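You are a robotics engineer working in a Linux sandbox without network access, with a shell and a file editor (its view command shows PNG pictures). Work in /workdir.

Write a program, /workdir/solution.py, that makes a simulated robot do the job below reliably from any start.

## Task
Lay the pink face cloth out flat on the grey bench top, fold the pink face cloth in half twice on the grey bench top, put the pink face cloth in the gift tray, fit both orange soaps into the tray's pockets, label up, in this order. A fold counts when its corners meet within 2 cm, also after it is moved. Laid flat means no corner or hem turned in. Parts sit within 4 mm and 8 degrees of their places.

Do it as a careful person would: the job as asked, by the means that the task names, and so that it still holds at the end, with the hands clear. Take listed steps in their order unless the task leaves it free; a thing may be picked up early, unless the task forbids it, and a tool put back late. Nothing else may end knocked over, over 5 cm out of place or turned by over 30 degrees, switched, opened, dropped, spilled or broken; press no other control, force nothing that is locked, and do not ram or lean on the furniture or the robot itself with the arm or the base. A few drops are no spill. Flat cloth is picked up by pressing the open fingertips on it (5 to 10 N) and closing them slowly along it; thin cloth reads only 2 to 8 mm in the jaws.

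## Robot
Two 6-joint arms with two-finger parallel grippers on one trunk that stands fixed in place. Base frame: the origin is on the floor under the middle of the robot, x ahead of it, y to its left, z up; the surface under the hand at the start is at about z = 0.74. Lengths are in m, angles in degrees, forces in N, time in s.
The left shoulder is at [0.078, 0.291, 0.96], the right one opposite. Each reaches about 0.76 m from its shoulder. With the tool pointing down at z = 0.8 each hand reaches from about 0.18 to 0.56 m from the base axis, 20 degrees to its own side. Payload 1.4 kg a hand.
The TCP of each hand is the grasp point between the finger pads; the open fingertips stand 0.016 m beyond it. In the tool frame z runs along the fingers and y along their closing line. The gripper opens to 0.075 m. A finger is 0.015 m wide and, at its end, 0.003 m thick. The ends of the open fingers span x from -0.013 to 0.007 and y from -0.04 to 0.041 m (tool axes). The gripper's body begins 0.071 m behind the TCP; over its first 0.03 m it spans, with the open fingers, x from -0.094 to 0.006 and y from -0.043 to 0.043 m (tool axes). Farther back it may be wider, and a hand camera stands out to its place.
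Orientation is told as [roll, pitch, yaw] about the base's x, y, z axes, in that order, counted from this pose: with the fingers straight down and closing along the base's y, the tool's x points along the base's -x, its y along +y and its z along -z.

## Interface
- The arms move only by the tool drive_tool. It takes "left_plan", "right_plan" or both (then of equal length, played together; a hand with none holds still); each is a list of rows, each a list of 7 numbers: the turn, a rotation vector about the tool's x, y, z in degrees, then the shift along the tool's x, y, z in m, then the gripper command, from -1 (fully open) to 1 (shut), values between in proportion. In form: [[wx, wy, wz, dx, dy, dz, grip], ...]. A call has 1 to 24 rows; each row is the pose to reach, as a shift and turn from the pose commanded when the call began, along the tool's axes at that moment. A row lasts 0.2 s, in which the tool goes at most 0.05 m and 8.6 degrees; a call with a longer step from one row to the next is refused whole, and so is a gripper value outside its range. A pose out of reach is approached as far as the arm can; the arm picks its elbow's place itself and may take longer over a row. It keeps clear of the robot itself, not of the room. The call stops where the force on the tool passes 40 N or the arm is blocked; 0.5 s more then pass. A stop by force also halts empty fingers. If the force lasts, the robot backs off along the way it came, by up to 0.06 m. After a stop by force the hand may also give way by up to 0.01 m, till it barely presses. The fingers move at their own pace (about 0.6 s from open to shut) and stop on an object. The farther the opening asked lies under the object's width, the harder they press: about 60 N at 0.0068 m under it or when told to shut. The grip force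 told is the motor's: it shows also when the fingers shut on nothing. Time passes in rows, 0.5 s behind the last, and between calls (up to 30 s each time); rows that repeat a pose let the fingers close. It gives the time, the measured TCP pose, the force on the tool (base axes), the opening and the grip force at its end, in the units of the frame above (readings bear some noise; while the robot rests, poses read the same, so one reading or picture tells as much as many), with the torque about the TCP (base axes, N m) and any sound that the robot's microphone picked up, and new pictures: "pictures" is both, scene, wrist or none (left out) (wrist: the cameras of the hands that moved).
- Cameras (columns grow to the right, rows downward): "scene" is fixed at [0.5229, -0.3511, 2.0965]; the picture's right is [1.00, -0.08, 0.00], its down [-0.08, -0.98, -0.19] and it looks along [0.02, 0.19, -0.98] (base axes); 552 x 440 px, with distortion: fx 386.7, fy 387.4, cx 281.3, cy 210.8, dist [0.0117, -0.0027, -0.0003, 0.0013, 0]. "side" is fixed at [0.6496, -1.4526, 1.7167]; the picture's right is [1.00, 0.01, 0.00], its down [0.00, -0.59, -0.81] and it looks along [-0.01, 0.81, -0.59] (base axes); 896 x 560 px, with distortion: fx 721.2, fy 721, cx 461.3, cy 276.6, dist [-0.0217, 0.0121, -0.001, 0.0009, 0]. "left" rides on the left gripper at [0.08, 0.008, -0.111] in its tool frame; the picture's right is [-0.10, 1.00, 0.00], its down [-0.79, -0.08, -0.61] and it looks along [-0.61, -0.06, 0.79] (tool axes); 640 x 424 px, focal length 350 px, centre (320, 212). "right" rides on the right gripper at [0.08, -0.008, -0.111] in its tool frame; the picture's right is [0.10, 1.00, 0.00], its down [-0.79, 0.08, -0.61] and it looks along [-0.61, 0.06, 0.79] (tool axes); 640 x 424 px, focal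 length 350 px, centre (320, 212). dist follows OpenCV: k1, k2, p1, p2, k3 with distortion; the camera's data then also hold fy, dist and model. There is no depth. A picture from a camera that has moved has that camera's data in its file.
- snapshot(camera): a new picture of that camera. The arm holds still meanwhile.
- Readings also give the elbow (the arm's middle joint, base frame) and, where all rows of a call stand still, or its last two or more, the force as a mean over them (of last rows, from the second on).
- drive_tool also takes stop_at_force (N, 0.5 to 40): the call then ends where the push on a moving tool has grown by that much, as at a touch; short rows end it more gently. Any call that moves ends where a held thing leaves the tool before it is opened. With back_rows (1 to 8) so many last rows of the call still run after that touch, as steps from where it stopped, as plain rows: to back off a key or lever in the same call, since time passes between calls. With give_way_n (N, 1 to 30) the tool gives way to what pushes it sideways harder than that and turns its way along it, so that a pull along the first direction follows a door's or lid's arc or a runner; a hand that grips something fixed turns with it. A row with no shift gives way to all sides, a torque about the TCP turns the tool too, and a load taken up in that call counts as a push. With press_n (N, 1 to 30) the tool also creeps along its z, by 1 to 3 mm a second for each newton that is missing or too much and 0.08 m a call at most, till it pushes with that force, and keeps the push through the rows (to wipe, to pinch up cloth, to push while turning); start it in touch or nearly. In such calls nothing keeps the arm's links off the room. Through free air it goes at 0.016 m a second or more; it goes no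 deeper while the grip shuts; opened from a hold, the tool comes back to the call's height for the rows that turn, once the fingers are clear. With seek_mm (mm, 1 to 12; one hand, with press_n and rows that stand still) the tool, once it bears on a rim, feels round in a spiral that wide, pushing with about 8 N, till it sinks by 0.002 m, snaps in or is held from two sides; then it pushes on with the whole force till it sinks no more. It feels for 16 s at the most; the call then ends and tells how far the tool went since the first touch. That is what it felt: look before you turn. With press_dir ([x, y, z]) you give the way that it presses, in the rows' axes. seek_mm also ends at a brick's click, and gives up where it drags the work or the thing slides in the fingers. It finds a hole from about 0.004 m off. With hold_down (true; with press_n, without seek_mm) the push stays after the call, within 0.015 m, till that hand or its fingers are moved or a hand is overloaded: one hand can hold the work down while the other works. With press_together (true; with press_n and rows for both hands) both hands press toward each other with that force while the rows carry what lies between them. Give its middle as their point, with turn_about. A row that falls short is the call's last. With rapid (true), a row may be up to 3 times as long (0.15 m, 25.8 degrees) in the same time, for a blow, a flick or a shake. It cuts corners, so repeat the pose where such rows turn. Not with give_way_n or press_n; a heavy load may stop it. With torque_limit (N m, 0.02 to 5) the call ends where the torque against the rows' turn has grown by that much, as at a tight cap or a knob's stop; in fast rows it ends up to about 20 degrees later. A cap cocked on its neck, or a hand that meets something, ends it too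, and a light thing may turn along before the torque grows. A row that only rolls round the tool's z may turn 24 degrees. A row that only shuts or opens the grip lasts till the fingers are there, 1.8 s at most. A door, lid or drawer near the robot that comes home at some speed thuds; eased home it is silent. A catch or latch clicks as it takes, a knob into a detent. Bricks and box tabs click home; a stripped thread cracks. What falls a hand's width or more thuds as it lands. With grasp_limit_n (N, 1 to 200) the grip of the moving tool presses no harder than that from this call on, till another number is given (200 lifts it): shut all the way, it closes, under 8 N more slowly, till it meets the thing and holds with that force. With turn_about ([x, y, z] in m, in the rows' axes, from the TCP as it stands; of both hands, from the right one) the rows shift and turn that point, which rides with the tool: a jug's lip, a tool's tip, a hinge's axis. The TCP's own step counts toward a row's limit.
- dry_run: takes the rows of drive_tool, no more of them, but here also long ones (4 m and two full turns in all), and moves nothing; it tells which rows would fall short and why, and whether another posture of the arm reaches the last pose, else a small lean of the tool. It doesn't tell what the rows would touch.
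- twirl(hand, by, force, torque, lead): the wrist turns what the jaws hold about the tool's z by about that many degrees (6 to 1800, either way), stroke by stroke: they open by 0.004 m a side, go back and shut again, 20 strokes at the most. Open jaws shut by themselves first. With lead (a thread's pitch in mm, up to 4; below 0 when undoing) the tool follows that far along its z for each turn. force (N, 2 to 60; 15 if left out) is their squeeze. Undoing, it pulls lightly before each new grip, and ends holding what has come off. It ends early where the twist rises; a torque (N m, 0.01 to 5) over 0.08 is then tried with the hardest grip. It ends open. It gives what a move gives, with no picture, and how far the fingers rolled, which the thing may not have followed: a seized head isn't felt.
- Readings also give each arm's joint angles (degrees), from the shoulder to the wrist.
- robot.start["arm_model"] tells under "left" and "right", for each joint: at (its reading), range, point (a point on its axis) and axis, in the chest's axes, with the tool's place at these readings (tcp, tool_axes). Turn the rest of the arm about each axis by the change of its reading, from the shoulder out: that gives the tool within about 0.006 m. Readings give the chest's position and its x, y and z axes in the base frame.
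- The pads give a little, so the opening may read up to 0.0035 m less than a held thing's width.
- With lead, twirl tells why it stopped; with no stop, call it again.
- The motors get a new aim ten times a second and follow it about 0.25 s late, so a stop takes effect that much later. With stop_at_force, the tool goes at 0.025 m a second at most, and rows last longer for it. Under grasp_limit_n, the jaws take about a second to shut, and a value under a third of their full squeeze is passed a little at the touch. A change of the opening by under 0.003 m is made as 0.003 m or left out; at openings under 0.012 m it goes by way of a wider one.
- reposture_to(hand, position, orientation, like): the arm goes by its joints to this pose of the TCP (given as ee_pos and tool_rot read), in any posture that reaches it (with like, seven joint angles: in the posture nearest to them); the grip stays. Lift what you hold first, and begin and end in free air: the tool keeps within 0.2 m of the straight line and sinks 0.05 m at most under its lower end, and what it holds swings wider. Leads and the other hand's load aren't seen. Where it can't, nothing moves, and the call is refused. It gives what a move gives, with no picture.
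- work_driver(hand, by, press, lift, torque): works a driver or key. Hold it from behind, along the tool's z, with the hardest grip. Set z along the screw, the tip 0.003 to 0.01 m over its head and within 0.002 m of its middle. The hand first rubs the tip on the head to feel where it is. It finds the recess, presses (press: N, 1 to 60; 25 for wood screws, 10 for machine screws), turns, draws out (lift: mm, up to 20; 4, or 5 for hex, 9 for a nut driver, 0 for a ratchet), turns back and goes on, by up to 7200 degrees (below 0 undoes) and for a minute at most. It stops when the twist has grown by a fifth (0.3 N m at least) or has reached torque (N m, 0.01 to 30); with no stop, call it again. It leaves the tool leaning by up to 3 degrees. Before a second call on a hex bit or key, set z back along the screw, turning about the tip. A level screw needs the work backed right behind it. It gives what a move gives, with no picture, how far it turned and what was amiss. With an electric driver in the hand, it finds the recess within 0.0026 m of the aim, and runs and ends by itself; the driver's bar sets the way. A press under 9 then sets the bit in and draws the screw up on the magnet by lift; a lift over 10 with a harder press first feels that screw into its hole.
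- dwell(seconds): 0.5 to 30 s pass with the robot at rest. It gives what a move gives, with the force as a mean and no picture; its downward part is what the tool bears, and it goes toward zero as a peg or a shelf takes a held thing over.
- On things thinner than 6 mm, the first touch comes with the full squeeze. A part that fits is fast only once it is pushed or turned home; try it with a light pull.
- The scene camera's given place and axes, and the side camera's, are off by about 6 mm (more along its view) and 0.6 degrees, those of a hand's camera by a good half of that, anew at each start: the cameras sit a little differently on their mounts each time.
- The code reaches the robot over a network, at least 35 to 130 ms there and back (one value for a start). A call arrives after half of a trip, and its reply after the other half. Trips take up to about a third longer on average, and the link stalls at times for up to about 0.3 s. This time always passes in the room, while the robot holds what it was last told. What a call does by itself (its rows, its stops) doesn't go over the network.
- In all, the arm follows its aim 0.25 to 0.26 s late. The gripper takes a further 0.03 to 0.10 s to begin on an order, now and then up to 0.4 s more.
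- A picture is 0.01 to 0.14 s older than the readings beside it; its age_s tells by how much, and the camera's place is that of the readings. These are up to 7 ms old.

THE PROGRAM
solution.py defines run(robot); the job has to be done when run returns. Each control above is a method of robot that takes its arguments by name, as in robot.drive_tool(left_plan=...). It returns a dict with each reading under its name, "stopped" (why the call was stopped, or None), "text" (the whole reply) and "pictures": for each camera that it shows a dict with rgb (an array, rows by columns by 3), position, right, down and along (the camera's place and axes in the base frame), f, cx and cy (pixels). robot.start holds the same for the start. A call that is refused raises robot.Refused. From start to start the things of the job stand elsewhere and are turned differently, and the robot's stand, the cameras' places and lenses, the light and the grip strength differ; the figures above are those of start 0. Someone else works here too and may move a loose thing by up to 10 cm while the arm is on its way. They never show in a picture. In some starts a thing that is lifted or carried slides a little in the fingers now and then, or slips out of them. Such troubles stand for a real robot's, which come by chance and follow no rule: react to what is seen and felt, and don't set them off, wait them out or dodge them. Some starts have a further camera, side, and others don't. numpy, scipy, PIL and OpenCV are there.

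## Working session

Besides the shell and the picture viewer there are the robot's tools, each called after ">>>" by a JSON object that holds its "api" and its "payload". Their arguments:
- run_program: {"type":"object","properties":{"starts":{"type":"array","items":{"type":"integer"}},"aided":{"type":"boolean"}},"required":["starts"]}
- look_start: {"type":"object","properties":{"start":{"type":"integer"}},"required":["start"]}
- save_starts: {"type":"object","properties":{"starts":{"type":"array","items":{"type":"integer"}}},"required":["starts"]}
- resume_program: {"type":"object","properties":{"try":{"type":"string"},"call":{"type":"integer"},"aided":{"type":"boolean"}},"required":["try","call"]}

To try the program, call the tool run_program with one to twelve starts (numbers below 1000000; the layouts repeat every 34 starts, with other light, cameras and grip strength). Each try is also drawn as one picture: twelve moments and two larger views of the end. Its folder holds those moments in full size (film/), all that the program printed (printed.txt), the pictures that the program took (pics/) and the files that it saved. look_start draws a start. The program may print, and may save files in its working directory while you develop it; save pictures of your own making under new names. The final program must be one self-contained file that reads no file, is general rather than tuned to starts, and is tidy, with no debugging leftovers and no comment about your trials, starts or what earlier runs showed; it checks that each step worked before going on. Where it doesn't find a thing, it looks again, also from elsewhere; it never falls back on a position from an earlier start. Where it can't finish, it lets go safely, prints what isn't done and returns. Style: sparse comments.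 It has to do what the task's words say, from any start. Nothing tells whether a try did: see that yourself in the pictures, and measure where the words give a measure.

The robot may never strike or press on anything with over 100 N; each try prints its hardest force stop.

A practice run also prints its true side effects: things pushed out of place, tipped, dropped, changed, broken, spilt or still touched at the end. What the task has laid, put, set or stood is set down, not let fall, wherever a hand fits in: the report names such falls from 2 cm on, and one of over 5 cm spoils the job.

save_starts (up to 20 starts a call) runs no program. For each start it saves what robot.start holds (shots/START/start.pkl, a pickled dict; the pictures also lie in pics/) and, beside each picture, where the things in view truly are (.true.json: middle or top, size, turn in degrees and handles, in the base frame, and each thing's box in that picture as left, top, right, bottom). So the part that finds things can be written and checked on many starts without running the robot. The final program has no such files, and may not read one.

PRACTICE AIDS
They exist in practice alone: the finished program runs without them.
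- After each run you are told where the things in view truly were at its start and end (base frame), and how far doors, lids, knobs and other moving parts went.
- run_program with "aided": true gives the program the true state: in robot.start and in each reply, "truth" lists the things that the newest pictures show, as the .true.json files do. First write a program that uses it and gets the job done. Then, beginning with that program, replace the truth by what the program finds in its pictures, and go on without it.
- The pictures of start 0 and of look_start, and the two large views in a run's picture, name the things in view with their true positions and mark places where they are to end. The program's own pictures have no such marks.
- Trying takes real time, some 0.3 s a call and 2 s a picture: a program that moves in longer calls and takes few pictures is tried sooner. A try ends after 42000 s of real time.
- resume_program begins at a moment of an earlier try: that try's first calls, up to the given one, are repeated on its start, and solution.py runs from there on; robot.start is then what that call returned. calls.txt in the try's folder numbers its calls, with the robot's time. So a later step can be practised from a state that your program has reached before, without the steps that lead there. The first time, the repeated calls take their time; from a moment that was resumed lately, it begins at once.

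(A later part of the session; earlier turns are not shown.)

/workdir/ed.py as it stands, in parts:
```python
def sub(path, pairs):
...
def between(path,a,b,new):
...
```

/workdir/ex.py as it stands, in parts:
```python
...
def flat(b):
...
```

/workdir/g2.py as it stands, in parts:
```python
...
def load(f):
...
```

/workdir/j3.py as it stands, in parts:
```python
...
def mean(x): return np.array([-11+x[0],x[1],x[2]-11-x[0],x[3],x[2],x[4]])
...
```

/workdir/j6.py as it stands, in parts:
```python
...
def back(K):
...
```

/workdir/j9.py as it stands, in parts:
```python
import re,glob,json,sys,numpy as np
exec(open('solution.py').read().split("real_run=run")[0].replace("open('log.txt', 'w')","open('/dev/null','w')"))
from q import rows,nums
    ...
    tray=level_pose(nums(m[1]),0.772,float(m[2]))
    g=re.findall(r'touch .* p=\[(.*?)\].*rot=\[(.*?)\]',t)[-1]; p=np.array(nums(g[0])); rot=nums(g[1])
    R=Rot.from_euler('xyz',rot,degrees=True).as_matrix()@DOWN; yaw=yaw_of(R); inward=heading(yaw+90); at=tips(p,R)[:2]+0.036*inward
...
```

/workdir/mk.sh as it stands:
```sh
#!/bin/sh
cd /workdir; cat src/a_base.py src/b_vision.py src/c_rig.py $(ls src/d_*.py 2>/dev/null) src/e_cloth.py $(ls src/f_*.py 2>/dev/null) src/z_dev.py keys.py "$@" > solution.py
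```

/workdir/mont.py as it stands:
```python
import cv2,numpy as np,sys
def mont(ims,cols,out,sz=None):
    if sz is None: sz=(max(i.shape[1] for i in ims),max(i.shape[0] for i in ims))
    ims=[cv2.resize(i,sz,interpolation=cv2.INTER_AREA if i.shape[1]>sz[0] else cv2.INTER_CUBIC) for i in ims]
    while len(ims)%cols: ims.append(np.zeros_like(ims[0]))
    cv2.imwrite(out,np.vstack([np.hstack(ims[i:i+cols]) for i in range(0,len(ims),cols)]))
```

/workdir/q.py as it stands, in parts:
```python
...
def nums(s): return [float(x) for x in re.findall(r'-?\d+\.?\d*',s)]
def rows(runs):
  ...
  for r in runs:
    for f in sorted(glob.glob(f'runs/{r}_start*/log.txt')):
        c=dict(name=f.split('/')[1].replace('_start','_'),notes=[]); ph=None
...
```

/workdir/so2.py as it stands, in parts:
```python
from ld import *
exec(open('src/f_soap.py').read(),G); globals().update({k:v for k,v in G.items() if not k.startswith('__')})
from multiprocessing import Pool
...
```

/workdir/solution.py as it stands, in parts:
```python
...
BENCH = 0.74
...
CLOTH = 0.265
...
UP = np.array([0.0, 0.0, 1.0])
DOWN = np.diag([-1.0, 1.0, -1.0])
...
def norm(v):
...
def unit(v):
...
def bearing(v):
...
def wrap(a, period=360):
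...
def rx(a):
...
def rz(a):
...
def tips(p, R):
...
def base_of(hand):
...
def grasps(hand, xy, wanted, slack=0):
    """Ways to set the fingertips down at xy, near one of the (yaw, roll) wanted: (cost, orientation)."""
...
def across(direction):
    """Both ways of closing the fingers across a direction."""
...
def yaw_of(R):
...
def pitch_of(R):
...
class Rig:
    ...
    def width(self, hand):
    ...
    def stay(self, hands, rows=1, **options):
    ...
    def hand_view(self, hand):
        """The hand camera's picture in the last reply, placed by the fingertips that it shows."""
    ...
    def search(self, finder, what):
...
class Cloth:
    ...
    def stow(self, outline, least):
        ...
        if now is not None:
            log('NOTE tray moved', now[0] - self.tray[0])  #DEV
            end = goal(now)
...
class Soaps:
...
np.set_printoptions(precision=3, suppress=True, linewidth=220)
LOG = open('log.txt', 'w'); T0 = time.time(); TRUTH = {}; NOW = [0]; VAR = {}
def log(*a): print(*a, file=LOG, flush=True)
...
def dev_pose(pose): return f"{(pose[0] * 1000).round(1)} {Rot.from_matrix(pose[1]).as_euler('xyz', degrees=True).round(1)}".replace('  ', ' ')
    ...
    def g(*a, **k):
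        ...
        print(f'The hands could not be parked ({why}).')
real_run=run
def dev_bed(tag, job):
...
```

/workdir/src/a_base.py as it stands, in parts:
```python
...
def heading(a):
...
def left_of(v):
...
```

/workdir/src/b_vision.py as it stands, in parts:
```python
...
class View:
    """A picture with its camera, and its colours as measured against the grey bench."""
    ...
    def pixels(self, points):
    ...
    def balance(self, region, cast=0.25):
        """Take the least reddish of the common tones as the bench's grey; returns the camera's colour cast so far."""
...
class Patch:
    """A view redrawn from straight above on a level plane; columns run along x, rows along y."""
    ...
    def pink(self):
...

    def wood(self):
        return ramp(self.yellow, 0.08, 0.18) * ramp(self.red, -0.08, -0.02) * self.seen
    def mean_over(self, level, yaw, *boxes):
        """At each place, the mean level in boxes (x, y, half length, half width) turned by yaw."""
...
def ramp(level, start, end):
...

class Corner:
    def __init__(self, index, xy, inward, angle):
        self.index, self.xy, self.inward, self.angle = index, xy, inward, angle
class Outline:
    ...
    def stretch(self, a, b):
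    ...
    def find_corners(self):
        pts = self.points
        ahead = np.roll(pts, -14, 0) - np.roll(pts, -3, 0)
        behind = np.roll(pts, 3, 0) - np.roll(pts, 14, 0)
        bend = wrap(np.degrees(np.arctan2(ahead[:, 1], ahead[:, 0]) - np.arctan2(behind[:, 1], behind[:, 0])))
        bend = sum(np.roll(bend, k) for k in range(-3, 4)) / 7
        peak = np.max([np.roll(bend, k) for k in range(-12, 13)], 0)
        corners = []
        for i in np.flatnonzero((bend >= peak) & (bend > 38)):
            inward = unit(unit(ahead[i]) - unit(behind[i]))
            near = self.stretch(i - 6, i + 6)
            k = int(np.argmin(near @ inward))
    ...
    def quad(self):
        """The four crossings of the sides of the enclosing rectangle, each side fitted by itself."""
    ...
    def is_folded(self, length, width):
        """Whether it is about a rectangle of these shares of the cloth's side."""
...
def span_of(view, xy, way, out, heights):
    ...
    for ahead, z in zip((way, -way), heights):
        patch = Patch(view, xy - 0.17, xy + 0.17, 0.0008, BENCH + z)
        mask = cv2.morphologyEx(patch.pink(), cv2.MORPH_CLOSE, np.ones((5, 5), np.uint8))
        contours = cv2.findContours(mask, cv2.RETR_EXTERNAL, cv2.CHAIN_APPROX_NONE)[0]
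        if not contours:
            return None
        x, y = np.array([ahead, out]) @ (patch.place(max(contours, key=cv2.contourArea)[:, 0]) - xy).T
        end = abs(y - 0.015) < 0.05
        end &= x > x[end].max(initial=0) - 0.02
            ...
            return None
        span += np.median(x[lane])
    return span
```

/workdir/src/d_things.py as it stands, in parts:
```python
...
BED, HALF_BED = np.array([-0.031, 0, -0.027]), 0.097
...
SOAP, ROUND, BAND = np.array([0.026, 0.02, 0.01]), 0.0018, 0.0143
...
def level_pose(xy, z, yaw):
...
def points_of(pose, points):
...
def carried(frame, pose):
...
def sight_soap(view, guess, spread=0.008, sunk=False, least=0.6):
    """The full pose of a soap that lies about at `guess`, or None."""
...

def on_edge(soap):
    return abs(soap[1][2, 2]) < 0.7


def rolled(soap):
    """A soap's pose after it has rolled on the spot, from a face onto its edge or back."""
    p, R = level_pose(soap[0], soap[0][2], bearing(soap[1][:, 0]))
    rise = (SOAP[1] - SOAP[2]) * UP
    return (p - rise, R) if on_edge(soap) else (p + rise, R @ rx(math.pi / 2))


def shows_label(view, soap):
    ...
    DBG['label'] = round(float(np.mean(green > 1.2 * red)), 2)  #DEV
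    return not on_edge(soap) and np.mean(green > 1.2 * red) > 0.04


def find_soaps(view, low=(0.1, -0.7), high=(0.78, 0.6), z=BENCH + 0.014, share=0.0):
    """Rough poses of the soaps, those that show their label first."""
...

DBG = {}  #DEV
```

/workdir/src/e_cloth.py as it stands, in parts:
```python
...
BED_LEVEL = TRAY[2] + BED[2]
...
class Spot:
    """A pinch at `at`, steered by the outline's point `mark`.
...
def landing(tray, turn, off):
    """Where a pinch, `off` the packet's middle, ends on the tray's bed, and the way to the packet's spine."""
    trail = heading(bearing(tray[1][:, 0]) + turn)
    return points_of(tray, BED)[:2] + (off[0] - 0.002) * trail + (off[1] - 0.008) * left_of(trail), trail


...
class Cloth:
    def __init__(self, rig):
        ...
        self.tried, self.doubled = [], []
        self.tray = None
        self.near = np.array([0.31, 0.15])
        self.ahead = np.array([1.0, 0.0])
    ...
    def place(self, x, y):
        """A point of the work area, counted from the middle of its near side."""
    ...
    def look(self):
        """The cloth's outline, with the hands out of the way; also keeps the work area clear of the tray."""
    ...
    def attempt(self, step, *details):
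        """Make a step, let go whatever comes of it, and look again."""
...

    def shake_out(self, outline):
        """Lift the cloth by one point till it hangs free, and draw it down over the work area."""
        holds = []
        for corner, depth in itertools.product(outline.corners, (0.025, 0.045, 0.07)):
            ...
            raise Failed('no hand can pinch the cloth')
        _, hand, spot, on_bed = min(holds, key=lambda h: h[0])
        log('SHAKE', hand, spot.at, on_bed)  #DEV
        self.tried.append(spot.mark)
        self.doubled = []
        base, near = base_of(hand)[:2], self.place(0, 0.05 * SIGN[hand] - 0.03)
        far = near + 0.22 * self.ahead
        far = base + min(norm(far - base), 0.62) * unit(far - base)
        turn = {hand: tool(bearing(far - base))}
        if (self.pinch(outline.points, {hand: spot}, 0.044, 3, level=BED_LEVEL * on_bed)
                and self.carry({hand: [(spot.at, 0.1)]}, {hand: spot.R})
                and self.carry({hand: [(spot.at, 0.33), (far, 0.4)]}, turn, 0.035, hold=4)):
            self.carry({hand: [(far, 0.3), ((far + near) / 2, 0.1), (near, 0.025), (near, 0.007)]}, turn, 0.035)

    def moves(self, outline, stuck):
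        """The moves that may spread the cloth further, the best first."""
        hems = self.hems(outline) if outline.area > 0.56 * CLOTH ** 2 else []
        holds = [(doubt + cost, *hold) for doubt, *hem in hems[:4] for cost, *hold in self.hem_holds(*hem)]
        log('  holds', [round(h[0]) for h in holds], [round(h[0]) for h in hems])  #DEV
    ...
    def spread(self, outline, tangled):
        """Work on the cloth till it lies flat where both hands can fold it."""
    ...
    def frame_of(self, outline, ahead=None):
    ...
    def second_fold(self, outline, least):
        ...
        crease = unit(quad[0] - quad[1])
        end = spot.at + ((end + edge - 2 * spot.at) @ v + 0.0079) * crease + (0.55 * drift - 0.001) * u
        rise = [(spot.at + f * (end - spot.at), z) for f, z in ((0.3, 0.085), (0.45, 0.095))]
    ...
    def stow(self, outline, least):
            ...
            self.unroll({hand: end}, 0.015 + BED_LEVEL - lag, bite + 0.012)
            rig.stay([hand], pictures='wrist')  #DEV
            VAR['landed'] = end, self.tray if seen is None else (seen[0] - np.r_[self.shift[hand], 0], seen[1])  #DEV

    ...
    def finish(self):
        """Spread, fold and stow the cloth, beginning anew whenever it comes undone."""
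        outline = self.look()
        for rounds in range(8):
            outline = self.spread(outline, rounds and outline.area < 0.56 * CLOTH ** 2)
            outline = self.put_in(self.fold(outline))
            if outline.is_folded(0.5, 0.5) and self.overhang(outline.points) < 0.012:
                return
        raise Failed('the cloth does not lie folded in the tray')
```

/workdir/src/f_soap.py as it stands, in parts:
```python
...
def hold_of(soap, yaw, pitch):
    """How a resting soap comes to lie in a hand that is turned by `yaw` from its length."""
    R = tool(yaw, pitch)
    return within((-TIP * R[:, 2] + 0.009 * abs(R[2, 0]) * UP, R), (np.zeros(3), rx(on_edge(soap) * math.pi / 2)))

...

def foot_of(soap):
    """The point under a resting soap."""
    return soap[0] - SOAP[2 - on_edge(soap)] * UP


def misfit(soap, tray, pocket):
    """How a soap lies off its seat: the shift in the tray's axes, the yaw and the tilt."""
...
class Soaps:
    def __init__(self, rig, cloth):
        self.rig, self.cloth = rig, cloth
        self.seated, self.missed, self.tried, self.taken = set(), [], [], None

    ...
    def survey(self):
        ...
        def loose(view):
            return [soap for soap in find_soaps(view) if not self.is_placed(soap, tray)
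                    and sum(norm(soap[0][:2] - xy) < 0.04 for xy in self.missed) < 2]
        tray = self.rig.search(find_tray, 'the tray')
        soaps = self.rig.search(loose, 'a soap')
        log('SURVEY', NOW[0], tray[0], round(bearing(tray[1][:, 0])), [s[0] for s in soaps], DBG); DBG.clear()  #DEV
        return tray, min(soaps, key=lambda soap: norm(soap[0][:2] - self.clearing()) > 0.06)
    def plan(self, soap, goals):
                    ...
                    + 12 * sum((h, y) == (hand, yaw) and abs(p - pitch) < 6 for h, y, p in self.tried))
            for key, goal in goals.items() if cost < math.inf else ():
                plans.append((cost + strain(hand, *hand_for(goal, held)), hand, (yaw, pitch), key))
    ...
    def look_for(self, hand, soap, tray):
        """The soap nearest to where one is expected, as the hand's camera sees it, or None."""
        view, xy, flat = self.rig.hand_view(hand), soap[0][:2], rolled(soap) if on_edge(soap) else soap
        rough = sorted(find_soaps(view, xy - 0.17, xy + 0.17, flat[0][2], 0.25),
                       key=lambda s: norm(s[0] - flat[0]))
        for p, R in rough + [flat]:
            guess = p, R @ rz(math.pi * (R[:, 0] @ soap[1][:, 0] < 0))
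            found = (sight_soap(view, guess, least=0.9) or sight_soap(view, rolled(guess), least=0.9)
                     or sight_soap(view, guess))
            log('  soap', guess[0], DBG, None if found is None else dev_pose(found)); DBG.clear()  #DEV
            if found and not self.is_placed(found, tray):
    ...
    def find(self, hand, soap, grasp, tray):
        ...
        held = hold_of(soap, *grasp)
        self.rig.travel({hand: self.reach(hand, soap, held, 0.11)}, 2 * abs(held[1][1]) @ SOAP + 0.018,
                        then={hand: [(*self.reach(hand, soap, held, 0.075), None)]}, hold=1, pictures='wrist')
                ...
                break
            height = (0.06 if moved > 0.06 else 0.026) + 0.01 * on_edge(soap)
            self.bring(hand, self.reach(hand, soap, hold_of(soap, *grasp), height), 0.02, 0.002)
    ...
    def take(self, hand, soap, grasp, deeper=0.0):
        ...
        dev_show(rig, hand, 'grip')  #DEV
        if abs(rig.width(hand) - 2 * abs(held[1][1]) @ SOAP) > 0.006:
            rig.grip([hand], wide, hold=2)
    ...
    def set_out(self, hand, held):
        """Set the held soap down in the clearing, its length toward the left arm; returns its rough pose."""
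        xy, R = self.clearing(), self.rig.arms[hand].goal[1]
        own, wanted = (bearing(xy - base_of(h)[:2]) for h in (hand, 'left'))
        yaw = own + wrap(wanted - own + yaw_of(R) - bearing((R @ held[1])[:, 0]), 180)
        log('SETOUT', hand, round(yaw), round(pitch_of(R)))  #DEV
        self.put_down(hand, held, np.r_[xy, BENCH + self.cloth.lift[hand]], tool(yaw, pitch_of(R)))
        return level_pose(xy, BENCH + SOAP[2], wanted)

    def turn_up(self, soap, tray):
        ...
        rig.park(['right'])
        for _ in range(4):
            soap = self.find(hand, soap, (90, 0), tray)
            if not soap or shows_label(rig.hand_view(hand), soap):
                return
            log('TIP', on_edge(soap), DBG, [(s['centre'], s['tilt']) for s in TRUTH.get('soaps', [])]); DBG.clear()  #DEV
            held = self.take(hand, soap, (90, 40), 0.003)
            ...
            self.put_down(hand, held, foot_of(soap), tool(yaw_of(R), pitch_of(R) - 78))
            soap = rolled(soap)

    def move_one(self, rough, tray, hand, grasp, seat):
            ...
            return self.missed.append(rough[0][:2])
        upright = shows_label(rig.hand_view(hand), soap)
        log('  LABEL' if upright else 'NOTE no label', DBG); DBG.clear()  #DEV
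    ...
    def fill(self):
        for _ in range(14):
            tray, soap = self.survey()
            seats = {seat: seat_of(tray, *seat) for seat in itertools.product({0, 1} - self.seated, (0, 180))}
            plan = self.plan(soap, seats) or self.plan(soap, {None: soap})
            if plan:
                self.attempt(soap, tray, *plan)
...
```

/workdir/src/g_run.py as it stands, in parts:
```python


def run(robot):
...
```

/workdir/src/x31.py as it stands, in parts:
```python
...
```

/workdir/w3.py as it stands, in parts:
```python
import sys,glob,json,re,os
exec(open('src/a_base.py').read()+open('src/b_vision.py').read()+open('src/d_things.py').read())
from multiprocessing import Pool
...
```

```bash
cd /workdir && cat > j10.py <<'E'
import re,glob,json,sys,numpy as np
exec(open('solution.py').read().split("real_run=run")[0].replace("open('log.txt', 'w')","open('/dev/null','w')"))
from q import rows,nums
hand='right'; X=[];Y=[];N=[]
for c in rows(sys.argv[1:]):
    if 'stow' not in c or c['fold2m']>30 or c['stowm']>40: continue
    d='runs/'+c['name'].replace('_','_start'); T=open(d+'/log.txt').read(); t=T.split('STOW')[-1].split('ST stow')[0]
    if 'ST down' not in t: continue
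    def pose(g):
        p=np.array(nums(g[0])); R=Rot.from_euler('xyz',nums(g[1]),degrees=True).as_matrix()@DOWN
        xy=tips(p,R)[:2]; return wrap(yaw_of(R)-bearing(xy-base_of(hand)[:2])),norm(xy-base_of(hand)[:2]),pitch_of(R),xy,yaw_of(R)
    a=pose(re.findall(r'touch .* p=\[(.*?)\].*rot=\[(.*?)\]',t)[-1]); b=pose(re.findall(r'carry .* p=\[(.*?)\].*rot=\[(.*?)\]',t)[-2])
    seen=re.search(r'  tray (\[.*?\]|None)',t)[1]; moved='tray moved' in t
    bed=c['bed']; X.append([a[0],a[1]*1000,a[2],b[0],b[1]*1000,b[2]-a[2],seen=='None',moved]); Y.append([bed[0],bed[1],bed[2],bed[3]]); N.append(c['name'])
X=np.array(X,float);Y=np.array(Y)
print(len(X),Y.mean(0),Y.std(0))
M=np.c_[(Y[:,0]+Y[:,1])/2,(Y[:,2]+Y[:,3])/2]
for i,n in enumerate('relyaw0 d0 pitch relyaw1 d1 dpitch unseen moved'.split()): print(n,X[:,i].mean().round(2),X[:,i].std().round(2),[np.corrcoef(X[:,i],M[:,k])[0,1].round(2) for k in (0,1)])
A=np.c_[np.ones(len(X)),X[:,[2,3,4]]-X[:,[2,3,4]].mean(0)]
for k in (0,1):
    w=np.linalg.lstsq(A,M[:,k],rcond=None)[0]; print(w,M[:,k].std(),(M[:,k]-A@w).std())
for i in np.argsort(Y[:,2])[:12]: print(N[i],X[i].round(),Y[i])
for i in np.argsort(Y[:,0])[:5]: print(N[i],X[i].round(),Y[i])
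E
python3 j10.py 082 083 084 085 086 087 088 089 092 093
```

```text
104 [-77.135  71.894 -86.577  58.442] [8.466 7.946 8.408 6.892]
relyaw0 -37.88 4.7 [np.float64(-0.02), np.float64(0.25)]
d0 521.48 22.82 [np.float64(0.12), np.float64(-0.14)]
pitch 12.89 7.22 [np.float64(0.07), np.float64(-0.07)]
relyaw1 -25.04 28.16 [np.float64(-0.08), np.float64(0.48)]
d1 482.81 46.79 [np.float64(0.09), np.float64(-0.12)]
dpitch 0.05 0.77 [np.float64(0.06), np.float64(-0.1)]
unseen 0.0 0.0 [np.float64(nan), np.float64(nan)]
moved 0.01 0.1 [np.float64(-0.6), np.float64(0.08)]
[-2.62  -0.001 -0.03   0.02 ] 7.70910275892293 7.630569436953663
[-14.067   0.094   0.139  -0.047] 7.085351116478773 5.935984650410473
092_247 [-50. 582.  32. -74. 504.   0.   0.   0.] [ -90.   59. -114.   38.]
085_1132 [-29. 544.  16. -55. 494.   0.   0.   0.] [ -80.   82. -109.   56.]
093_247 [-45. 590.  34. -76. 506.  -1.   0.   0.] [ -84.   67. -103.   52.]
088_1200 [-35. 534.  15. -55. 490.   2.   0.   0.] [ -81.   78. -103.   52.]
089_1206 [-38. 493.   4. -45. 479.   0.   0.   0.] [ -86.   69. -100.   56.]
082_1030 [-40. 512.   8. -55. 492.   0.   0.   0.] [-77.  78. -99.  56.]
092_251 [-38. 517.   8. -92. 424.   0.   0.   0.] [-86.  62. -98.  48.]
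087_1213 [-41. 504.   6. -27. 518.   0.   0.   0.] [-66.  84. -97.  50.]
092_243 [-36. 511.  13. -26. 527.   1.   0.   0.] [-84.  72. -97.  53.]
087_1206 [-36. 524.   9. -45. 482.   0.   0.   0.] [-90.  75. -96.  64.]
089_1200 [-34. 533.  14. -56. 498.   2.   0.   0.] [-66.  80. -96.  51.]
093_254 [-41. 513.   8. -44. 489.   0.   0.   0.] [-84.  73. -96.  56.]
085_1149 [-39. 522.  10. -17. 423.   0.   0.   1.] [-117.   18.  -79.   62.]
086_1168 [-44. 498.  -0.   2. 426.   1.   0.   0.] [-94.  70. -92.  60.]
082_1028 [-36. 521.  13.  -6. 466.   0.   0.   0.] [-92.  62. -85.  56.]
087_1206 [-36. 524.   9. -45. 482.   0.   0.   0.] [-90.  75. -96.  64.]
092_247 [-50. 582.  32. -74. 504.   0.   0.   0.] [ -90.   59. -114.   38.]
numpy/lib/_function_base_impl.py:3065: RuntimeWarning: invalid value encountered in divide
  c /= stddev[:, None]
numpy/lib/_function_base_impl.py:3066: RuntimeWarning: invalid value encountered in divide
  c /= stddev[None, :]
```

```bash
cd /workdir && cat > g6.py <<'E'
from g2 import *
import re
np.set_printoptions(suppress=True,precision=2,linewidth=170)
rows=[]
for run,f,P,grey in pickle.load(open('v/gate.pkl','rb')):
    v=load(f); v.grey=grey; u=heading(bearing(v.axes[0])-5.7); xy=P[:,:2].mean(0)+np.random.default_rng(1).normal(0,0.006,2)
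    t=open(f'runs/{run}/log.txt').read().split('STOW')[-1]
    if 'ST down' not in t: continue
    lift=float(re.findall(r'level right (\S+) (\S+)',t)[-1][1])/1000; lev=float(re.findall(r'gauge r.*level=(\S+)',t)[-1])/1000
    z=0.74+lift+lev-0.006+0.0245
    patch = Patch(v, xy - 0.07, xy + 0.07, 0.0005, z)
    mask = cv2.morphologyEx(patch.pink(), cv2.MORPH_CLOSE, np.ones((5, 5), np.uint8))
    contours = cv2.findContours(mask, cv2.RETR_EXTERNAL, cv2.CHAIN_APPROX_NONE)[0]
    axes = np.array([u, left_of(u)])
    pts = (patch.place(max(contours, key=cv2.contourArea)[:, 0]) - xy) @ axes.T
    T=(P[:,:2]-P[3,:2])@axes.T*1000
    rows.append((run,pts*1000,(v.at[:2]-xy)@axes.T*1000,(v.at[2]-z)*1000,T))
pickle.dump(rows,open('v/gate3.pkl','wb'))
E
python3 g6.py; cat > g7.py <<'E'
import pickle,numpy as np,cv2
np.set_printoptions(suppress=True,precision=2,linewidth=170)
rows=pickle.load(open('v/gate3.pkl','rb')); T=np.array([r[4] for r in rows])
G=np.max([np.linalg.norm(T[:,i]-T[:,j],axis=1) for i in range(4) for j in range(i)],0)
adj=np.max([np.linalg.norm(T[:,i]-T[:,j],axis=1) for i,j in ((0,1),(1,2),(2,3),(3,0))],0)
dmax=np.maximum(np.linalg.norm(T[:,1],axis=1),np.linalg.norm(T[:,2],axis=1)); al=-np.minimum(T[:,1,0],T[:,2,0])
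def a(P,w):
    return P[np.argmin(P@[w,1])]
def b(P,w):
    # the last sharp convex bend along the free side
    outer=P[np.argmin(P@[1,0.6])]; k=8
    f=np.roll(P,-k,0)-P; g=P-np.roll(P,k,0); bend=np.degrees(np.arctan2(g[:,0]*f[:,1]-g[:,1]*f[:,0],(g*f).sum(1)))
    bend*=np.sign(bend.sum()); peak=np.max([np.roll(bend,j) for j in range(-5,6)],0)
    ok=(bend>=peak)&(bend>w)&(np.linalg.norm(P-outer,axis=1)<40)&(P[:,1]<outer[1]+4)
    if not ok.any(): return outer
    return P[ok][np.argmax(P[ok,0])]
def feat(r,fn,w):
    _,P,eye,h,_=r; D=fn(P,w); Q=P-D; near=Q[Q[:,1]<35]; out=near[near[:,0]<=0.6*near[:,0].min()]
    return np.r_[out[:,0].min(),out[np.argmin(out.sum(1)),1],(eye-D)/h]
soft=lambda g:1/(1+np.exp(-(g-20.2)/0.7))
for fn,w in ((a,0.15),(a,0.25),(a,0.3),(a,0.4),(b,35),(b,45),(b,55)):
    F=np.array([feat(r,fn,w) for r in rows]); 
    for kk in (6,8):
        ea=-(F[:,0]-kk*F[:,2]); ex=F[:,1]-kk*F[:,3]; e=np.hypot(ea,np.maximum(ex,0)); o=np.argsort(e); out=[]
        for q in (.6,.7,.8,.9):
            thr=e[o[int(q*len(o))]]; acc=(e<thr)&(ea>5); out.append(f'{thr:.1f}:{acc.mean():.2f}/{soft(G[acc]).mean():.3f}/{soft(adj[acc]).mean():.3f}')
        d=e-dmax; print(fn.__name__,w,kk,'out',(abs(ea-al)>4).sum(),'bias',np.median(d).round(1),'mad',(1.48*np.median(abs(d-np.median(d)))).round(1),out)
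print(soft(G).mean(),soft(adj).mean())
E
python3 g7.py
```

```text
a 0.15 6 out 26 bias 2.9 mad 2.4 ['20.1:0.56/0.160/0.100', '21.0:0.65/0.179/0.098', '23.1:0.76/0.196/0.097', '25.8:0.86/0.257/0.143']
a 0.15 8 out 25 bias 1.8 mad 2.1 ['19.1:0.56/0.147/0.099', '20.1:0.65/0.167/0.089', '22.1:0.76/0.196/0.097', '24.3:0.86/0.263/0.150']
a 0.25 6 out 26 bias 2.3 mad 2.3 ['19.6:0.54/0.149/0.090', '20.6:0.63/0.170/0.093', '22.4:0.73/0.194/0.092', '25.6:0.83/0.246/0.130']
a 0.25 8 out 25 bias 1.4 mad 2.2 ['18.7:0.53/0.158/0.108', '19.7:0.62/0.155/0.094', '21.5:0.72/0.193/0.098', '24.2:0.83/0.248/0.131']
a 0.3 6 out 29 bias 2.2 mad 2.5 ['19.6:0.52/0.145/0.092', '20.6:0.61/0.174/0.095', '22.2:0.72/0.184/0.090', '25.6:0.82/0.241/0.125']
a 0.3 8 out 28 bias 1.2 mad 2.3 ['18.7:0.51/0.153/0.101', '19.6:0.61/0.159/0.096', '21.5:0.71/0.186/0.092', '24.2:0.81/0.243/0.126']
a 0.4 6 out 33 bias 1.8 mad 3.0 ['19.2:0.48/0.146/0.074', '20.1:0.57/0.169/0.085', '22.0:0.68/0.185/0.081', '24.4:0.78/0.230/0.118']
a 0.4 8 out 32 bias 0.9 mad 2.8 ['18.0:0.46/0.138/0.064', '19.1:0.56/0.152/0.076', '21.1:0.66/0.181/0.074', '23.0:0.76/0.227/0.112']
b 35 6 out 16 bias 1.9 mad 1.7 ['19.5:0.50/0.094/0.045', '20.6:0.60/0.128/0.058', '22.0:0.70/0.164/0.073', '24.3:0.80/0.219/0.111']
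b 35 8 out 15 bias 1.0 mad 1.8 ['18.6:0.50/0.088/0.053', '19.4:0.60/0.127/0.058', '21.2:0.70/0.155/0.069', '23.0:0.80/0.217/0.110']
b 45 6 out 17 bias 1.9 mad 1.8 ['19.5:0.50/0.094/0.045', '20.6:0.60/0.128/0.058', '22.0:0.70/0.164/0.073', '24.3:0.80/0.219/0.111']
b 45 8 out 16 bias 1.0 mad 1.8 ['18.6:0.50/0.088/0.053', '19.4:0.60/0.127/0.058', '21.2:0.70/0.155/0.069', '23.0:0.80/0.217/0.110']
b 55 6 out 18 bias 1.9 mad 2.1 ['19.4:0.50/0.109/0.045', '20.6:0.60/0.140/0.057', '22.0:0.70/0.174/0.073', '23.7:0.80/0.225/0.110']
b 55 8 out 17 bias 1.0 mad 1.8 ['18.5:0.50/0.103/0.053', '19.3:0.60/0.133/0.056', '21.1:0.70/0.161/0.068', '23.0:0.80/0.219/0.102']
0.2895116732684872 0.16848037458330956
```

```bash
cd /workdir && cat runs/090_start250/printed.txt; sed -n '236,300p' runs/090_start250/calls.txt | cut -c1-100 | awk 'NR%3==0'; ls runs/090_start250/pics/*.png | tail -22 | xargs -n1 basename | tr '\n' ' '; cat > v/pick.py <<'E'
import cv2,sys
from mont import mont
ims=[]
for n in sys.argv[2:]:
    im=cv2.imread(f'runs/{sys.argv[1]}/pics/{n}.png')
    if 'scene' not in n and 'side' not in n: im=im[::-1,::-1].copy()
    cv2.putText(im,n,(3,24),0,0.8,(0,0,255),2); ims.append(im)
mont(ims,2,'v/m0.png',(640,424))
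E
python3 v/pick.py 090_start250 277_scene 279_right 286_right
```

```text
Not done: fitting the soaps (a soap is not to be seen).
238 313.1 s drive_tool
241 315.1 s dry_run
244 318.5 s snapshot
247 327.6 s drive_tool
250 333.1 s drive_tool
253 337.1 s drive_tool
256 340.4 s dry_run
259 344.0 s snapshot
262 348.4 s drive_tool
265 352.1 s dry_run
268 358.3 s drive_tool
271 365.1 s drive_tool
274 371.3 s dry_run
277 377.7 s dry_run
240_right.png 246_right.png 249_right.png 250_right.png 252_right.png 258_scene.png 260_right.png 264_right.png 266_right.png 268_right.png 271_right.png 277_scene.png 279_right.png 284_scene.png 286_right.png 291_scene.png 292_scene.png 293_side.png 295_left.png 299_right.png 305_left.png 310_right.png 
```

View /workdir/v/m0.png

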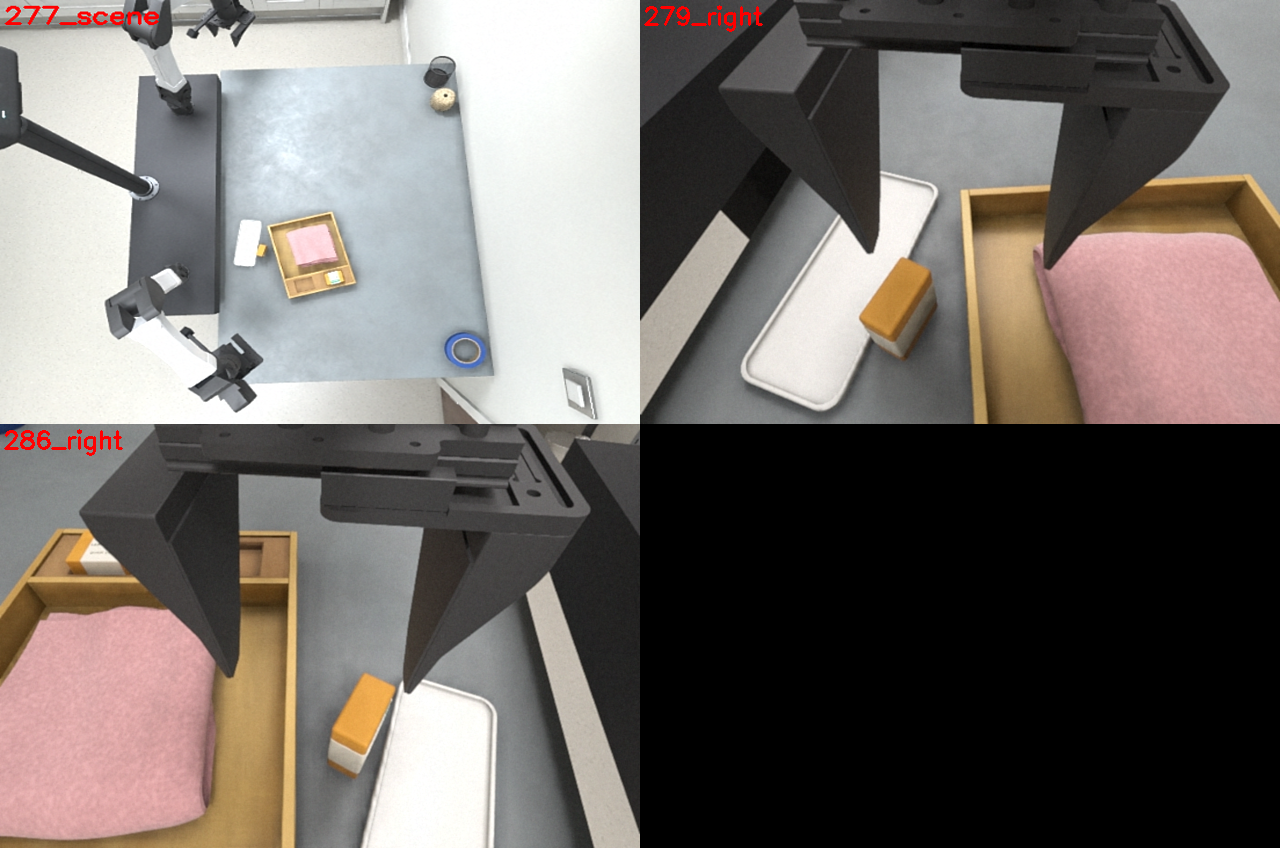

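```bash
cd /workdir && for f in b_vision c_rig d_things e_cloth f_soap; do cp src/$f.py v/${f}_093.py; done; cat ed.py; cat > v/e1.py <<'E'
from ed import *
sub('src/b_vision.py',[
("""    def wood(self):""","""    def rim(self):
        \"\"\"The points round the largest pink area.\"\"\"
        mask = cv2.morphologyEx(self.pink(), cv2.MORPH_CLOSE, np.ones((5, 5), np.uint8))
        contours = cv2.findContours(mask, cv2.RETR_EXTERNAL, cv2.CHAIN_APPROX_NONE)[0]
        return self.place(max(contours, key=cv2.contourArea)[:, 0]) if contours else None

    def wood(self):"""),
("""        patch = Patch(view, xy - 0.17, xy + 0.17, 0.0008, BENCH + z)
        mask = cv2.morphologyEx(patch.pink(), cv2.MORPH_CLOSE, np.ones((5, 5), np.uint8))
        contours = cv2.findContours(mask, cv2.RETR_EXTERNAL, cv2.CHAIN_APPROX_NONE)[0]
        if not contours:
            return None
        x, y = np.array([ahead, out]) @ (patch.place(max(contours, key=cv2.contourArea)[:, 0]) - xy).T
""","""        rim = Patch(view, xy - 0.17, xy + 0.17, 0.0008, BENCH + z).rim()
        if rim is None:
            return None
        x, y = np.array([ahead, out]) @ (rim - xy).T
"""),
("""        span += np.median(x[lane])
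    return span
""","""        span += np.median(x[lane])
    return span


def corner_gap(view, xy, way, z):
    \"\"\"How far a packet's inner layers stand out from its top corner near xy, or None; its spine lies that `way`.

    Seen aslant, the top corner at height z is the last sharp bend of the silhouette's stepped end.
    \"\"\"
    rim, axes = Patch(view, xy - 0.07, xy + 0.07, 0.0005, BENCH + z).rim(), np.array([way, left_of(way)])
    if rim is None:
        return None
    rim = (rim - view.at[:2]) @ axes.T
    outer, bend = rim[np.argmin(rim @ [1, 0.6])], bends(rim, 0, 8)
    bend *= np.sign(bend.sum())
    tops = rim[peaks(bend, 5, 35) & (np.linalg.norm(rim - outer, axis=1) < 0.04) & (rim[:, 1] < outer[1] + 0.004)]
    top = max(tops, key=lambda p: p[0], default=outer)
    near = (rim - top)[rim[:, 1] < top[1] + 0.035]
    out = near[near[:, 0] <= 0.6 * near[:, 0].min()]
    gap = [out[:, 0].min(), out[np.argmin(out.sum(1)), 1]] + 0.008 * top / (view.at[2] - BENCH - z)
    DBG['gap'] = (gap * 1000).round(1)  #DEV
    return math.hypot(gap[0], max(gap[1], 0)) if gap[0] < -0.005 else None
"""),
("""class Corner:
""","""def bends(ring, near, far):
    \"\"\"By how many degrees a closed line turns left at each point, between its stretches before and after.\"\"\"
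    ahead, behind = np.roll(ring, -far, 0) - np.roll(ring, -near, 0), np.roll(ring, near, 0) - np.roll(ring, far, 0)
    return wrap(np.degrees(np.arctan2(*ahead.T[::-1]) - np.arctan2(*behind.T[::-1])))


def peaks(levels, reach, least):
    return (levels >= np.max([np.roll(levels, k) for k in range(-reach, reach + 1)], 0)) & (levels > least)


class Corner:
"""),
("""        pts = self.points
        ahead = np.roll(pts, -14, 0) - np.roll(pts, -3, 0)
        behind = np.roll(pts, 3, 0) - np.roll(pts, 14, 0)
        bend = wrap(np.degrees(np.arctan2(ahead[:, 1], ahead[:, 0]) - np.arctan2(behind[:, 1], behind[:, 0])))
        bend = sum(np.roll(bend, k) for k in range(-3, 4)) / 7
        peak = np.max([np.roll(bend, k) for k in range(-12, 13)], 0)
        corners = []
        for i in np.flatnonzero((bend >= peak) & (bend > 38)):
            inward = unit(unit(ahead[i]) - unit(behind[i]))
""","""        bend = bends(self.points, 3, 14)
        bend, corners = sum(np.roll(bend, k) for k in range(-3, 4)) / 7, []
        for i in np.flatnonzero(peaks(bend, 12, 38)):
            arc = self.stretch(i - 14, i + 14)
            inward = unit(unit(arc[-1] - arc[-12]) + unit(arc[0] - arc[11]))
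"""),
])
sub('src/e_cloth.py',[
("""    trail = heading(bearing(tray[1][:, 0]) + turn)
    return points_of(tray, BED)[:2] + (off[0] - 0.002) * trail + (off[1] - 0.008) * left_of(trail), trail
""","""    trail, bed = heading(bearing(tray[1][:, 0]) + turn), points_of(tray, BED)[:2]
    bed = bed + 0.008 * left_of(unit(bed - base_of('right')[:2]))
    return bed + (off[0] - 0.007) * trail + (off[1] - 0.007) * left_of(trail), trail
"""),
("""        self.tray = None
""","""        self.tray, self.gap = None, None
"""),
("""        _, hand, spot, on_bed = min(holds, key=lambda h: h[0])
        log('SHAKE', hand, spot.at, on_bed)  #DEV
        self.tried.append(spot.mark)
""","""        _, hand, spot, on_bed = min(holds, key=lambda h: h[0])
        self.hoist(outline, hand, spot, 0.044, level=BED_LEVEL * on_bed)

    def unpack(self, outline):
        \"\"\"Take the packet out of the tray by the corner of its top layer, so that it falls open.\"\"\"
        hand, (quad, u, v) = 'right', self.frame_of(outline, self.spine)
        at = quad[1] + 0.04 * u + 0.025 * v
        inside = self.in_tray(at) - BED[:2]
        at = at + self.tray[1][:2, :2] @ (np.clip(inside, 0.033 - HALF_BED, HALF_BED - 0.033) - inside)
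        for _, R in grasps(hand, at + self.shift[hand], across(u + v), 60)[:1]:
            self.hoist(outline, hand, Spot(at, quad[1], R), 0.032, push=4.0, level=BED_LEVEL + self.floor[hand] + 0.007)

    def hoist(self, outline, hand, spot, width, **options):
        \"\"\"Lift the cloth by one point till it hangs free, and draw it down over the work area.\"\"\"
        log('SHAKE', hand, spot.at, options)  #DEV
        self.tried.append(spot.mark)
"""),
("""    def shake_out(self, outline):
        \"\"\"Lift the cloth by one point till it hangs free, and draw it down over the work area.\"\"\"
""","""    def shake_out(self, outline):
"""),
("{hand: spot}, 0.044, 3, level=BED_LEVEL * on_bed)","{hand: spot}, width, 3, **options)"),
("""            rig.stay([hand], pictures='wrist')  #DEV
            VAR['landed']""","""            corner = end.at + self.shift[hand] - 0.04 * end.inward - 0.02 * left_of(end.inward)
            self.gap = corner_gap(rig.hand_view(hand), corner, end.inward, self.lift[hand] + self.floor[hand] + 0.0245)
            log('GAP', self.gap, DBG.pop('gap', None))  #DEV
            VAR['landed']"""),
("""        outline = self.look()
        for rounds in range(8):
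            outline = self.spread(outline, rounds and outline.area < 0.56 * CLOTH ** 2)
            outline = self.put_in(self.fold(outline))
            if outline.is_folded(0.5, 0.5) and self.overhang(outline.points) < 0.012:
                return
""","""        outline, limits = self.look(), [0.0195, 0.0205, 0.0215]
        limits = VAR.get('limits', limits)  #DEV
        for rounds in range(10):
            outline, self.gap = self.spread(outline, rounds and outline.area < 0.33 * CLOTH ** 2), None
            outline = self.put_in(self.fold(outline))
            if outline.is_folded(0.5, 0.5) and self.overhang(outline.points) < 0.012:
                if not limits or self.gap and self.gap < limits[0]:
                    return
                print('The corners may not meet: folding again.')
                limits.pop(0)
                outline = self.attempt(self.unpack, outline)
"""),
("(0.55 * drift - 0.001) * u","(0.55 * drift - 0.0025) * u"),
])
sub('src/d_things.py',[
("""def on_edge(soap):
    return abs(soap[1][2, 2]) < 0.7


def rolled(soap):
    \"\"\"A soap's pose after it has rolled on the spot, from a face onto its edge or back.\"\"\"
    p, R = level_pose(soap[0], soap[0][2], bearing(soap[1][:, 0]))
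    rise = (SOAP[1] - SOAP[2]) * UP
    return (p - rise, R) if on_edge(soap) else (p + rise, R @ rx(math.pi / 2))
""","""def stance_of(soap):
    return int(np.argmax(abs(soap[1][2])))


def foot_of(soap):
    \"\"\"The point under a resting soap.\"\"\"
    return soap[0] - SOAP[stance_of(soap)] * UP


def axis_of(soap):
    \"\"\"The longer one of a resting soap's level axes.\"\"\"
    return soap[1] @ STANCES[stance_of(soap)][0]


def resting(foot, yaw, stance):
    return foot + SOAP[stance] * UP, rz(math.radians(yaw)) @ STANCES[stance]


def rolled(soap):
    \"\"\"A soap's pose after it has rolled on the spot, from a face onto its edge or else onto a face.\"\"\"
    stance = stance_of(soap)
    return resting(foot_of(soap), bearing(axis_of(soap)) + 90 * (stance == ON_END), ON_EDGE if stance == FLAT else FLAT)
"""),
("return not on_edge(soap) and np.mean","return stance_of(soap) == FLAT and np.mean"),
("""CUBE = ""","""# A soap's stance is the number of its axis that points up.
ON_END, ON_EDGE, FLAT = range(3)
STANCES = np.roll(np.eye(3), 1, 1), rx(math.pi / 2), np.eye(3)
CUBE = """),
])
between('src/d_things.py',"def find_soaps(","DBG = {}  #DEV","""def best_places(patch, scores, least):
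    \"\"\"The few best of the places that are scored for each yaw: (xy, yaw).\"\"\"
    best, found = np.max(scores, 0), []
    while best.max() > least and len(found) < 4:
        row, column = np.unravel_index(best.argmax(), best.shape)
        DBG.setdefault('soaps', []).append(round(float(best.max()), 2))  #DEV
        found.append((patch.xy[row, column], np.argmax([s[row, column] for s in scores]) * 180 / len(scores)))
        best[np.linalg.norm(patch.xy - found[-1][0], axis=2) < 0.055] = 0
    DBG.setdefault('soaps', []).append(-round(float(best.max()), 2))  #DEV
    return found


def find_soaps(view, low=(0.1, -0.7), high=(0.78, 0.6), z=BENCH + 0.004, share=0.0):
    \"\"\"Rough poses of the soaps that lie at a height, those that show their label first.\"\"\"
    patch = Patch(view, low, high, 0.002, z + 2 * SOAP[FLAT])
    orange = ramp(patch.red + patch.yellow, 0, 0.9) * patch.seen
    green = ramp(patch.red, 0, -0.4) * (patch.yellow > -0.02) * patch.seen
    middle, half, scores = (SOAP[0] + BAND) / 2, (SOAP[0] - BAND) / 2, []
    for yaw in range(0, 180, 10):
        ends = np.minimum(*(patch.mean_over(orange, yaw, (s * middle, 0, half, SOAP[1])) for s in (1, -1)))
        band = patch.mean_over(orange, yaw, (0, 0, BAND - 0.003, SOAP[1]))
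        stripe = np.maximum(*(patch.mean_over(green, yaw, (0, s * 0.015, 0.012, 0.005)) for s in (1, -1)))
        scores.append(np.maximum(ends - band, 0) * (0.25 + ramp(stripe, 0.02, 0.3)))
    return [resting(np.r_[xy, z], yaw, FLAT)
            for xy, yaw in best_places(patch, scores, max(0.045, share * np.max(scores)))]


def find_standing(view, low=(0.1, -0.7), high=(0.78, 0.6), z=BENCH + 0.002):
    \"\"\"Rough poses of the soaps that stand on an end.\"\"\"
    patch = Patch(view, low, high, 0.002, z + 2 * SOAP[ON_END])
    orange, (a, b), scores = ramp(patch.red + patch.yellow, 0.3, 1.1) * patch.seen, SOAP[1:], []
    margin = [(s * (a + 0.009), 0, 0.004, b) for s in (1, -1)] + [(0, s * (b + 0.009), a, 0.004) for s in (1, -1)]
    for yaw in range(0, 180, 10):
        scores.append(patch.mean_over(orange, yaw, (0, 0, a, b)) - patch.mean_over(orange, yaw, *margin))
    return [resting(np.r_[xy, z], yaw, ON_END) for xy, yaw in best_places(patch, scores, 0.45)]


""")
sub('src/f_soap.py',[
("is turned by `yaw` from its length","is turned by `yaw` from its axis"),
("(np.zeros(3), rx(on_edge(soap) * math.pi / 2)))","(np.zeros(3), STANCES[stance_of(soap)]))"),
("""def foot_of(soap):
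    \"\"\"The point under a resting soap.\"\"\"
    return soap[0] - SOAP[2 - on_edge(soap)] * UP


""","""def width_of(held):
    return 2 * abs(held[1][1]) @ SOAP


"""),
("2 * abs(held[1][1]) @ SOAP + 0.018","width_of(held) + 0.018"),
("rig.width(hand) - 2 * abs(held[1][1]) @ SOAP)","rig.width(hand) - width_of(held))"),
("return [soap for soap in find_soaps(view) if not","return [soap for soap in find_soaps(view) + find_standing(view) if not"),
("for key, goal in goals.items() if cost < math.inf else ():","for key, goal in goals.items() if cost < math.inf and width_of(held) > 0.03 else ():"),
("""        view, xy, flat = self.rig.hand_view(hand), soap[0][:2], rolled(soap) if on_edge(soap) else soap
        rough = sorted(find_soaps(view, xy - 0.17, xy + 0.17, flat[0][2], 0.25),
                       key=lambda s: norm(s[0] - flat[0]))
        for p, R in rough + [flat]:
            guess = p, R @ rz(math.pi * (R[:, 0] @ soap[1][:, 0] < 0))
            found = (sight_soap(view, guess, least=0.9) or sight_soap(view, rolled(guess), least=0.9)
                     or sight_soap(view, guess))
""","""        view, foot = self.rig.hand_view(hand), foot_of(soap)
        area = foot[:2] - 0.17, foot[:2] + 0.17, foot[2]
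        rough = sorted(find_soaps(view, *area, 0.25) + find_standing(view, *area), key=lambda s: norm(foot_of(s) - foot))
        for p, R in rough + [soap]:
            guess = p, rz(math.pi * (axis_of((p, R)) @ axis_of(soap) < 0)) @ R
            found = (sight_soap(view, guess, least=0.9) or sight_soap(view, rolled(guess), least=0.9)
                     or sight_soap(view, guess, least=0.6 if stance_of(guess) == FLAT else 0.75))
"""),
("height = (0.06 if moved > 0.06 else 0.026) + 0.01 * on_edge(soap)","height = SOAP[stance_of(soap)] + (0.05 if moved > 0.06 else 0.016)"),
("its length toward the left arm","its axis toward the left arm"),
("""        yaw = own + wrap(wanted - own + yaw_of(R) - bearing((R @ held[1])[:, 0]), 180)
""","""        soap = carried(self.rig.arms[hand].goal, held)
        yaw = own + wrap(wanted - own + yaw_of(R) - bearing(axis_of(soap)), 180)
"""),
("return level_pose(xy, BENCH + SOAP[2], wanted)","return resting(np.r_[xy, BENCH], wanted, stance_of(soap))"),
("""        for _ in range(4):
            soap = self.find(hand, soap, (90, 0), tray)
""","""        for _ in range(4):
            soap = self.find(hand, soap, (90, 0), tray)
"""),
("log('TIP', on_edge(soap),","log('TIP', stance_of(soap),"),
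("""            soap = rolled(soap)
""","""            if stance_of(soap) == ON_END:
                return
            soap = rolled(soap)
"""),
("""        upright = shows_label""","""        if stance_of(soap) != stance_of(rough):
            self.found = soap
            return
        upright = shows_label"""),
("self.seated, self.missed, self.tried, self.taken = set(), [], [], None","self.seated, self.missed, self.tried = set(), [], []\n        self.taken = self.found = None"),
("""        soaps = self.rig.search(loose, 'a soap')
""","""        soaps, self.found = [self.found] if self.found else self.rig.search(loose, 'a soap'), None
"""),
("""            plan = self.plan(soap, seats) or self.plan(soap, {None: soap})
""","""            plan = stance_of(soap) == FLAT and self.plan(soap, seats) or self.plan(soap, {None: soap})
"""),
("for _ in range(14):\n            tray, soap","for _ in range(18):\n            tray, soap"),
])
E
python3 v/e1.py && grep -n "on_edge" src/[a-g]_*.py; cat > t1.py <<'E'
import re,glob,json,sys,numpy as np,pickle
exec(open('solution.py').read().split("real_run=run")[0].replace("open('log.txt', 'w')","open('/dev/null','w')"))
def load(f):
    j=json.load(open(f[:-3]+'json')); j['rgb']=cv2.imread(f)[...,::-1]; v=View(j); v.balance(v.seen); return v
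E
./mk.sh src/g_run.py src/x31.py; cat > t2.py <<'E'
exec(open('t1.py').read())
d='runs/090_start250/pics/'
v=load(d+'277_scene.png'); 
region = cv2.fillConvexPoly(np.zeros_like(v.seen), v.pixels([[0.3, -0.3, BENCH], [0.75, -0.3, BENCH], [0.75, 0.35, BENCH], [0.3, 0.35, BENCH]]).astype(np.int32), 1); v.balance(region)
print([dev_pose(s) for s in find_soaps(v)],DBG); DBG.clear()
S=find_standing(v); print([dev_pose(s) for s in S],DBG); DBG.clear()
for n in ('279_right','286_right'):
    v=load(d+n+'.png'); xy=S[0][0][:2]
    print([dev_pose(s) for s in find_soaps(v,xy-0.17,xy+0.17,0.744,0.25)],DBG); DBG.clear()
    for g in find_standing(v,xy-0.17,xy+0.17,0.742):
        f=sight_soap(v,g,least=0); print(n,dev_pose(g),dev_pose(f),DBG); DBG.clear()
# gate
out=[]
for run,f,P,grey in pickle.load(open('v/gate.pkl','rb'))[:40]:
    v=load(f); v.grey=grey; u=heading(bearing(v.axes[0])-5.7); g=corner_gap(v,P[:,:2].mean(0),u,0.029)
    out.append((g and round(g*1000),round(1000*max(norm(P[k,:2]-P[3,:2]) for k in (1,2)))))
print(out)
E
python3 t2.py
```

```text
def sub(path, pairs):
    t=open(path).read()
    for a,b in pairs:
        assert t.count(a)==1,(path,a,t.count(a))
        t=t.replace(a,b)
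    open(path,'w').write(t)
def between(path,a,b,new):
    t=open(path).read(); i=t.index(a); j=t.index(b,i) if b else len(t)
    open(path,'w').write(t[:i]+new+t[j:])
['[ 502. -318. 754.] [ 0. 0. 10.]', '[ 316. -214. 754.] [0. 0. 0.]'] {'soaps': [0.42, 0.11, -0.03]}
[] {'soaps': [-0.36]}Traceback (most recent call last):
  File "/workdir/t2.py", line 8, in <module>
    v=load(d+n+'.png'); xy=S[0][0][:2]
                           ~^^^
IndexError: list index out of range
```

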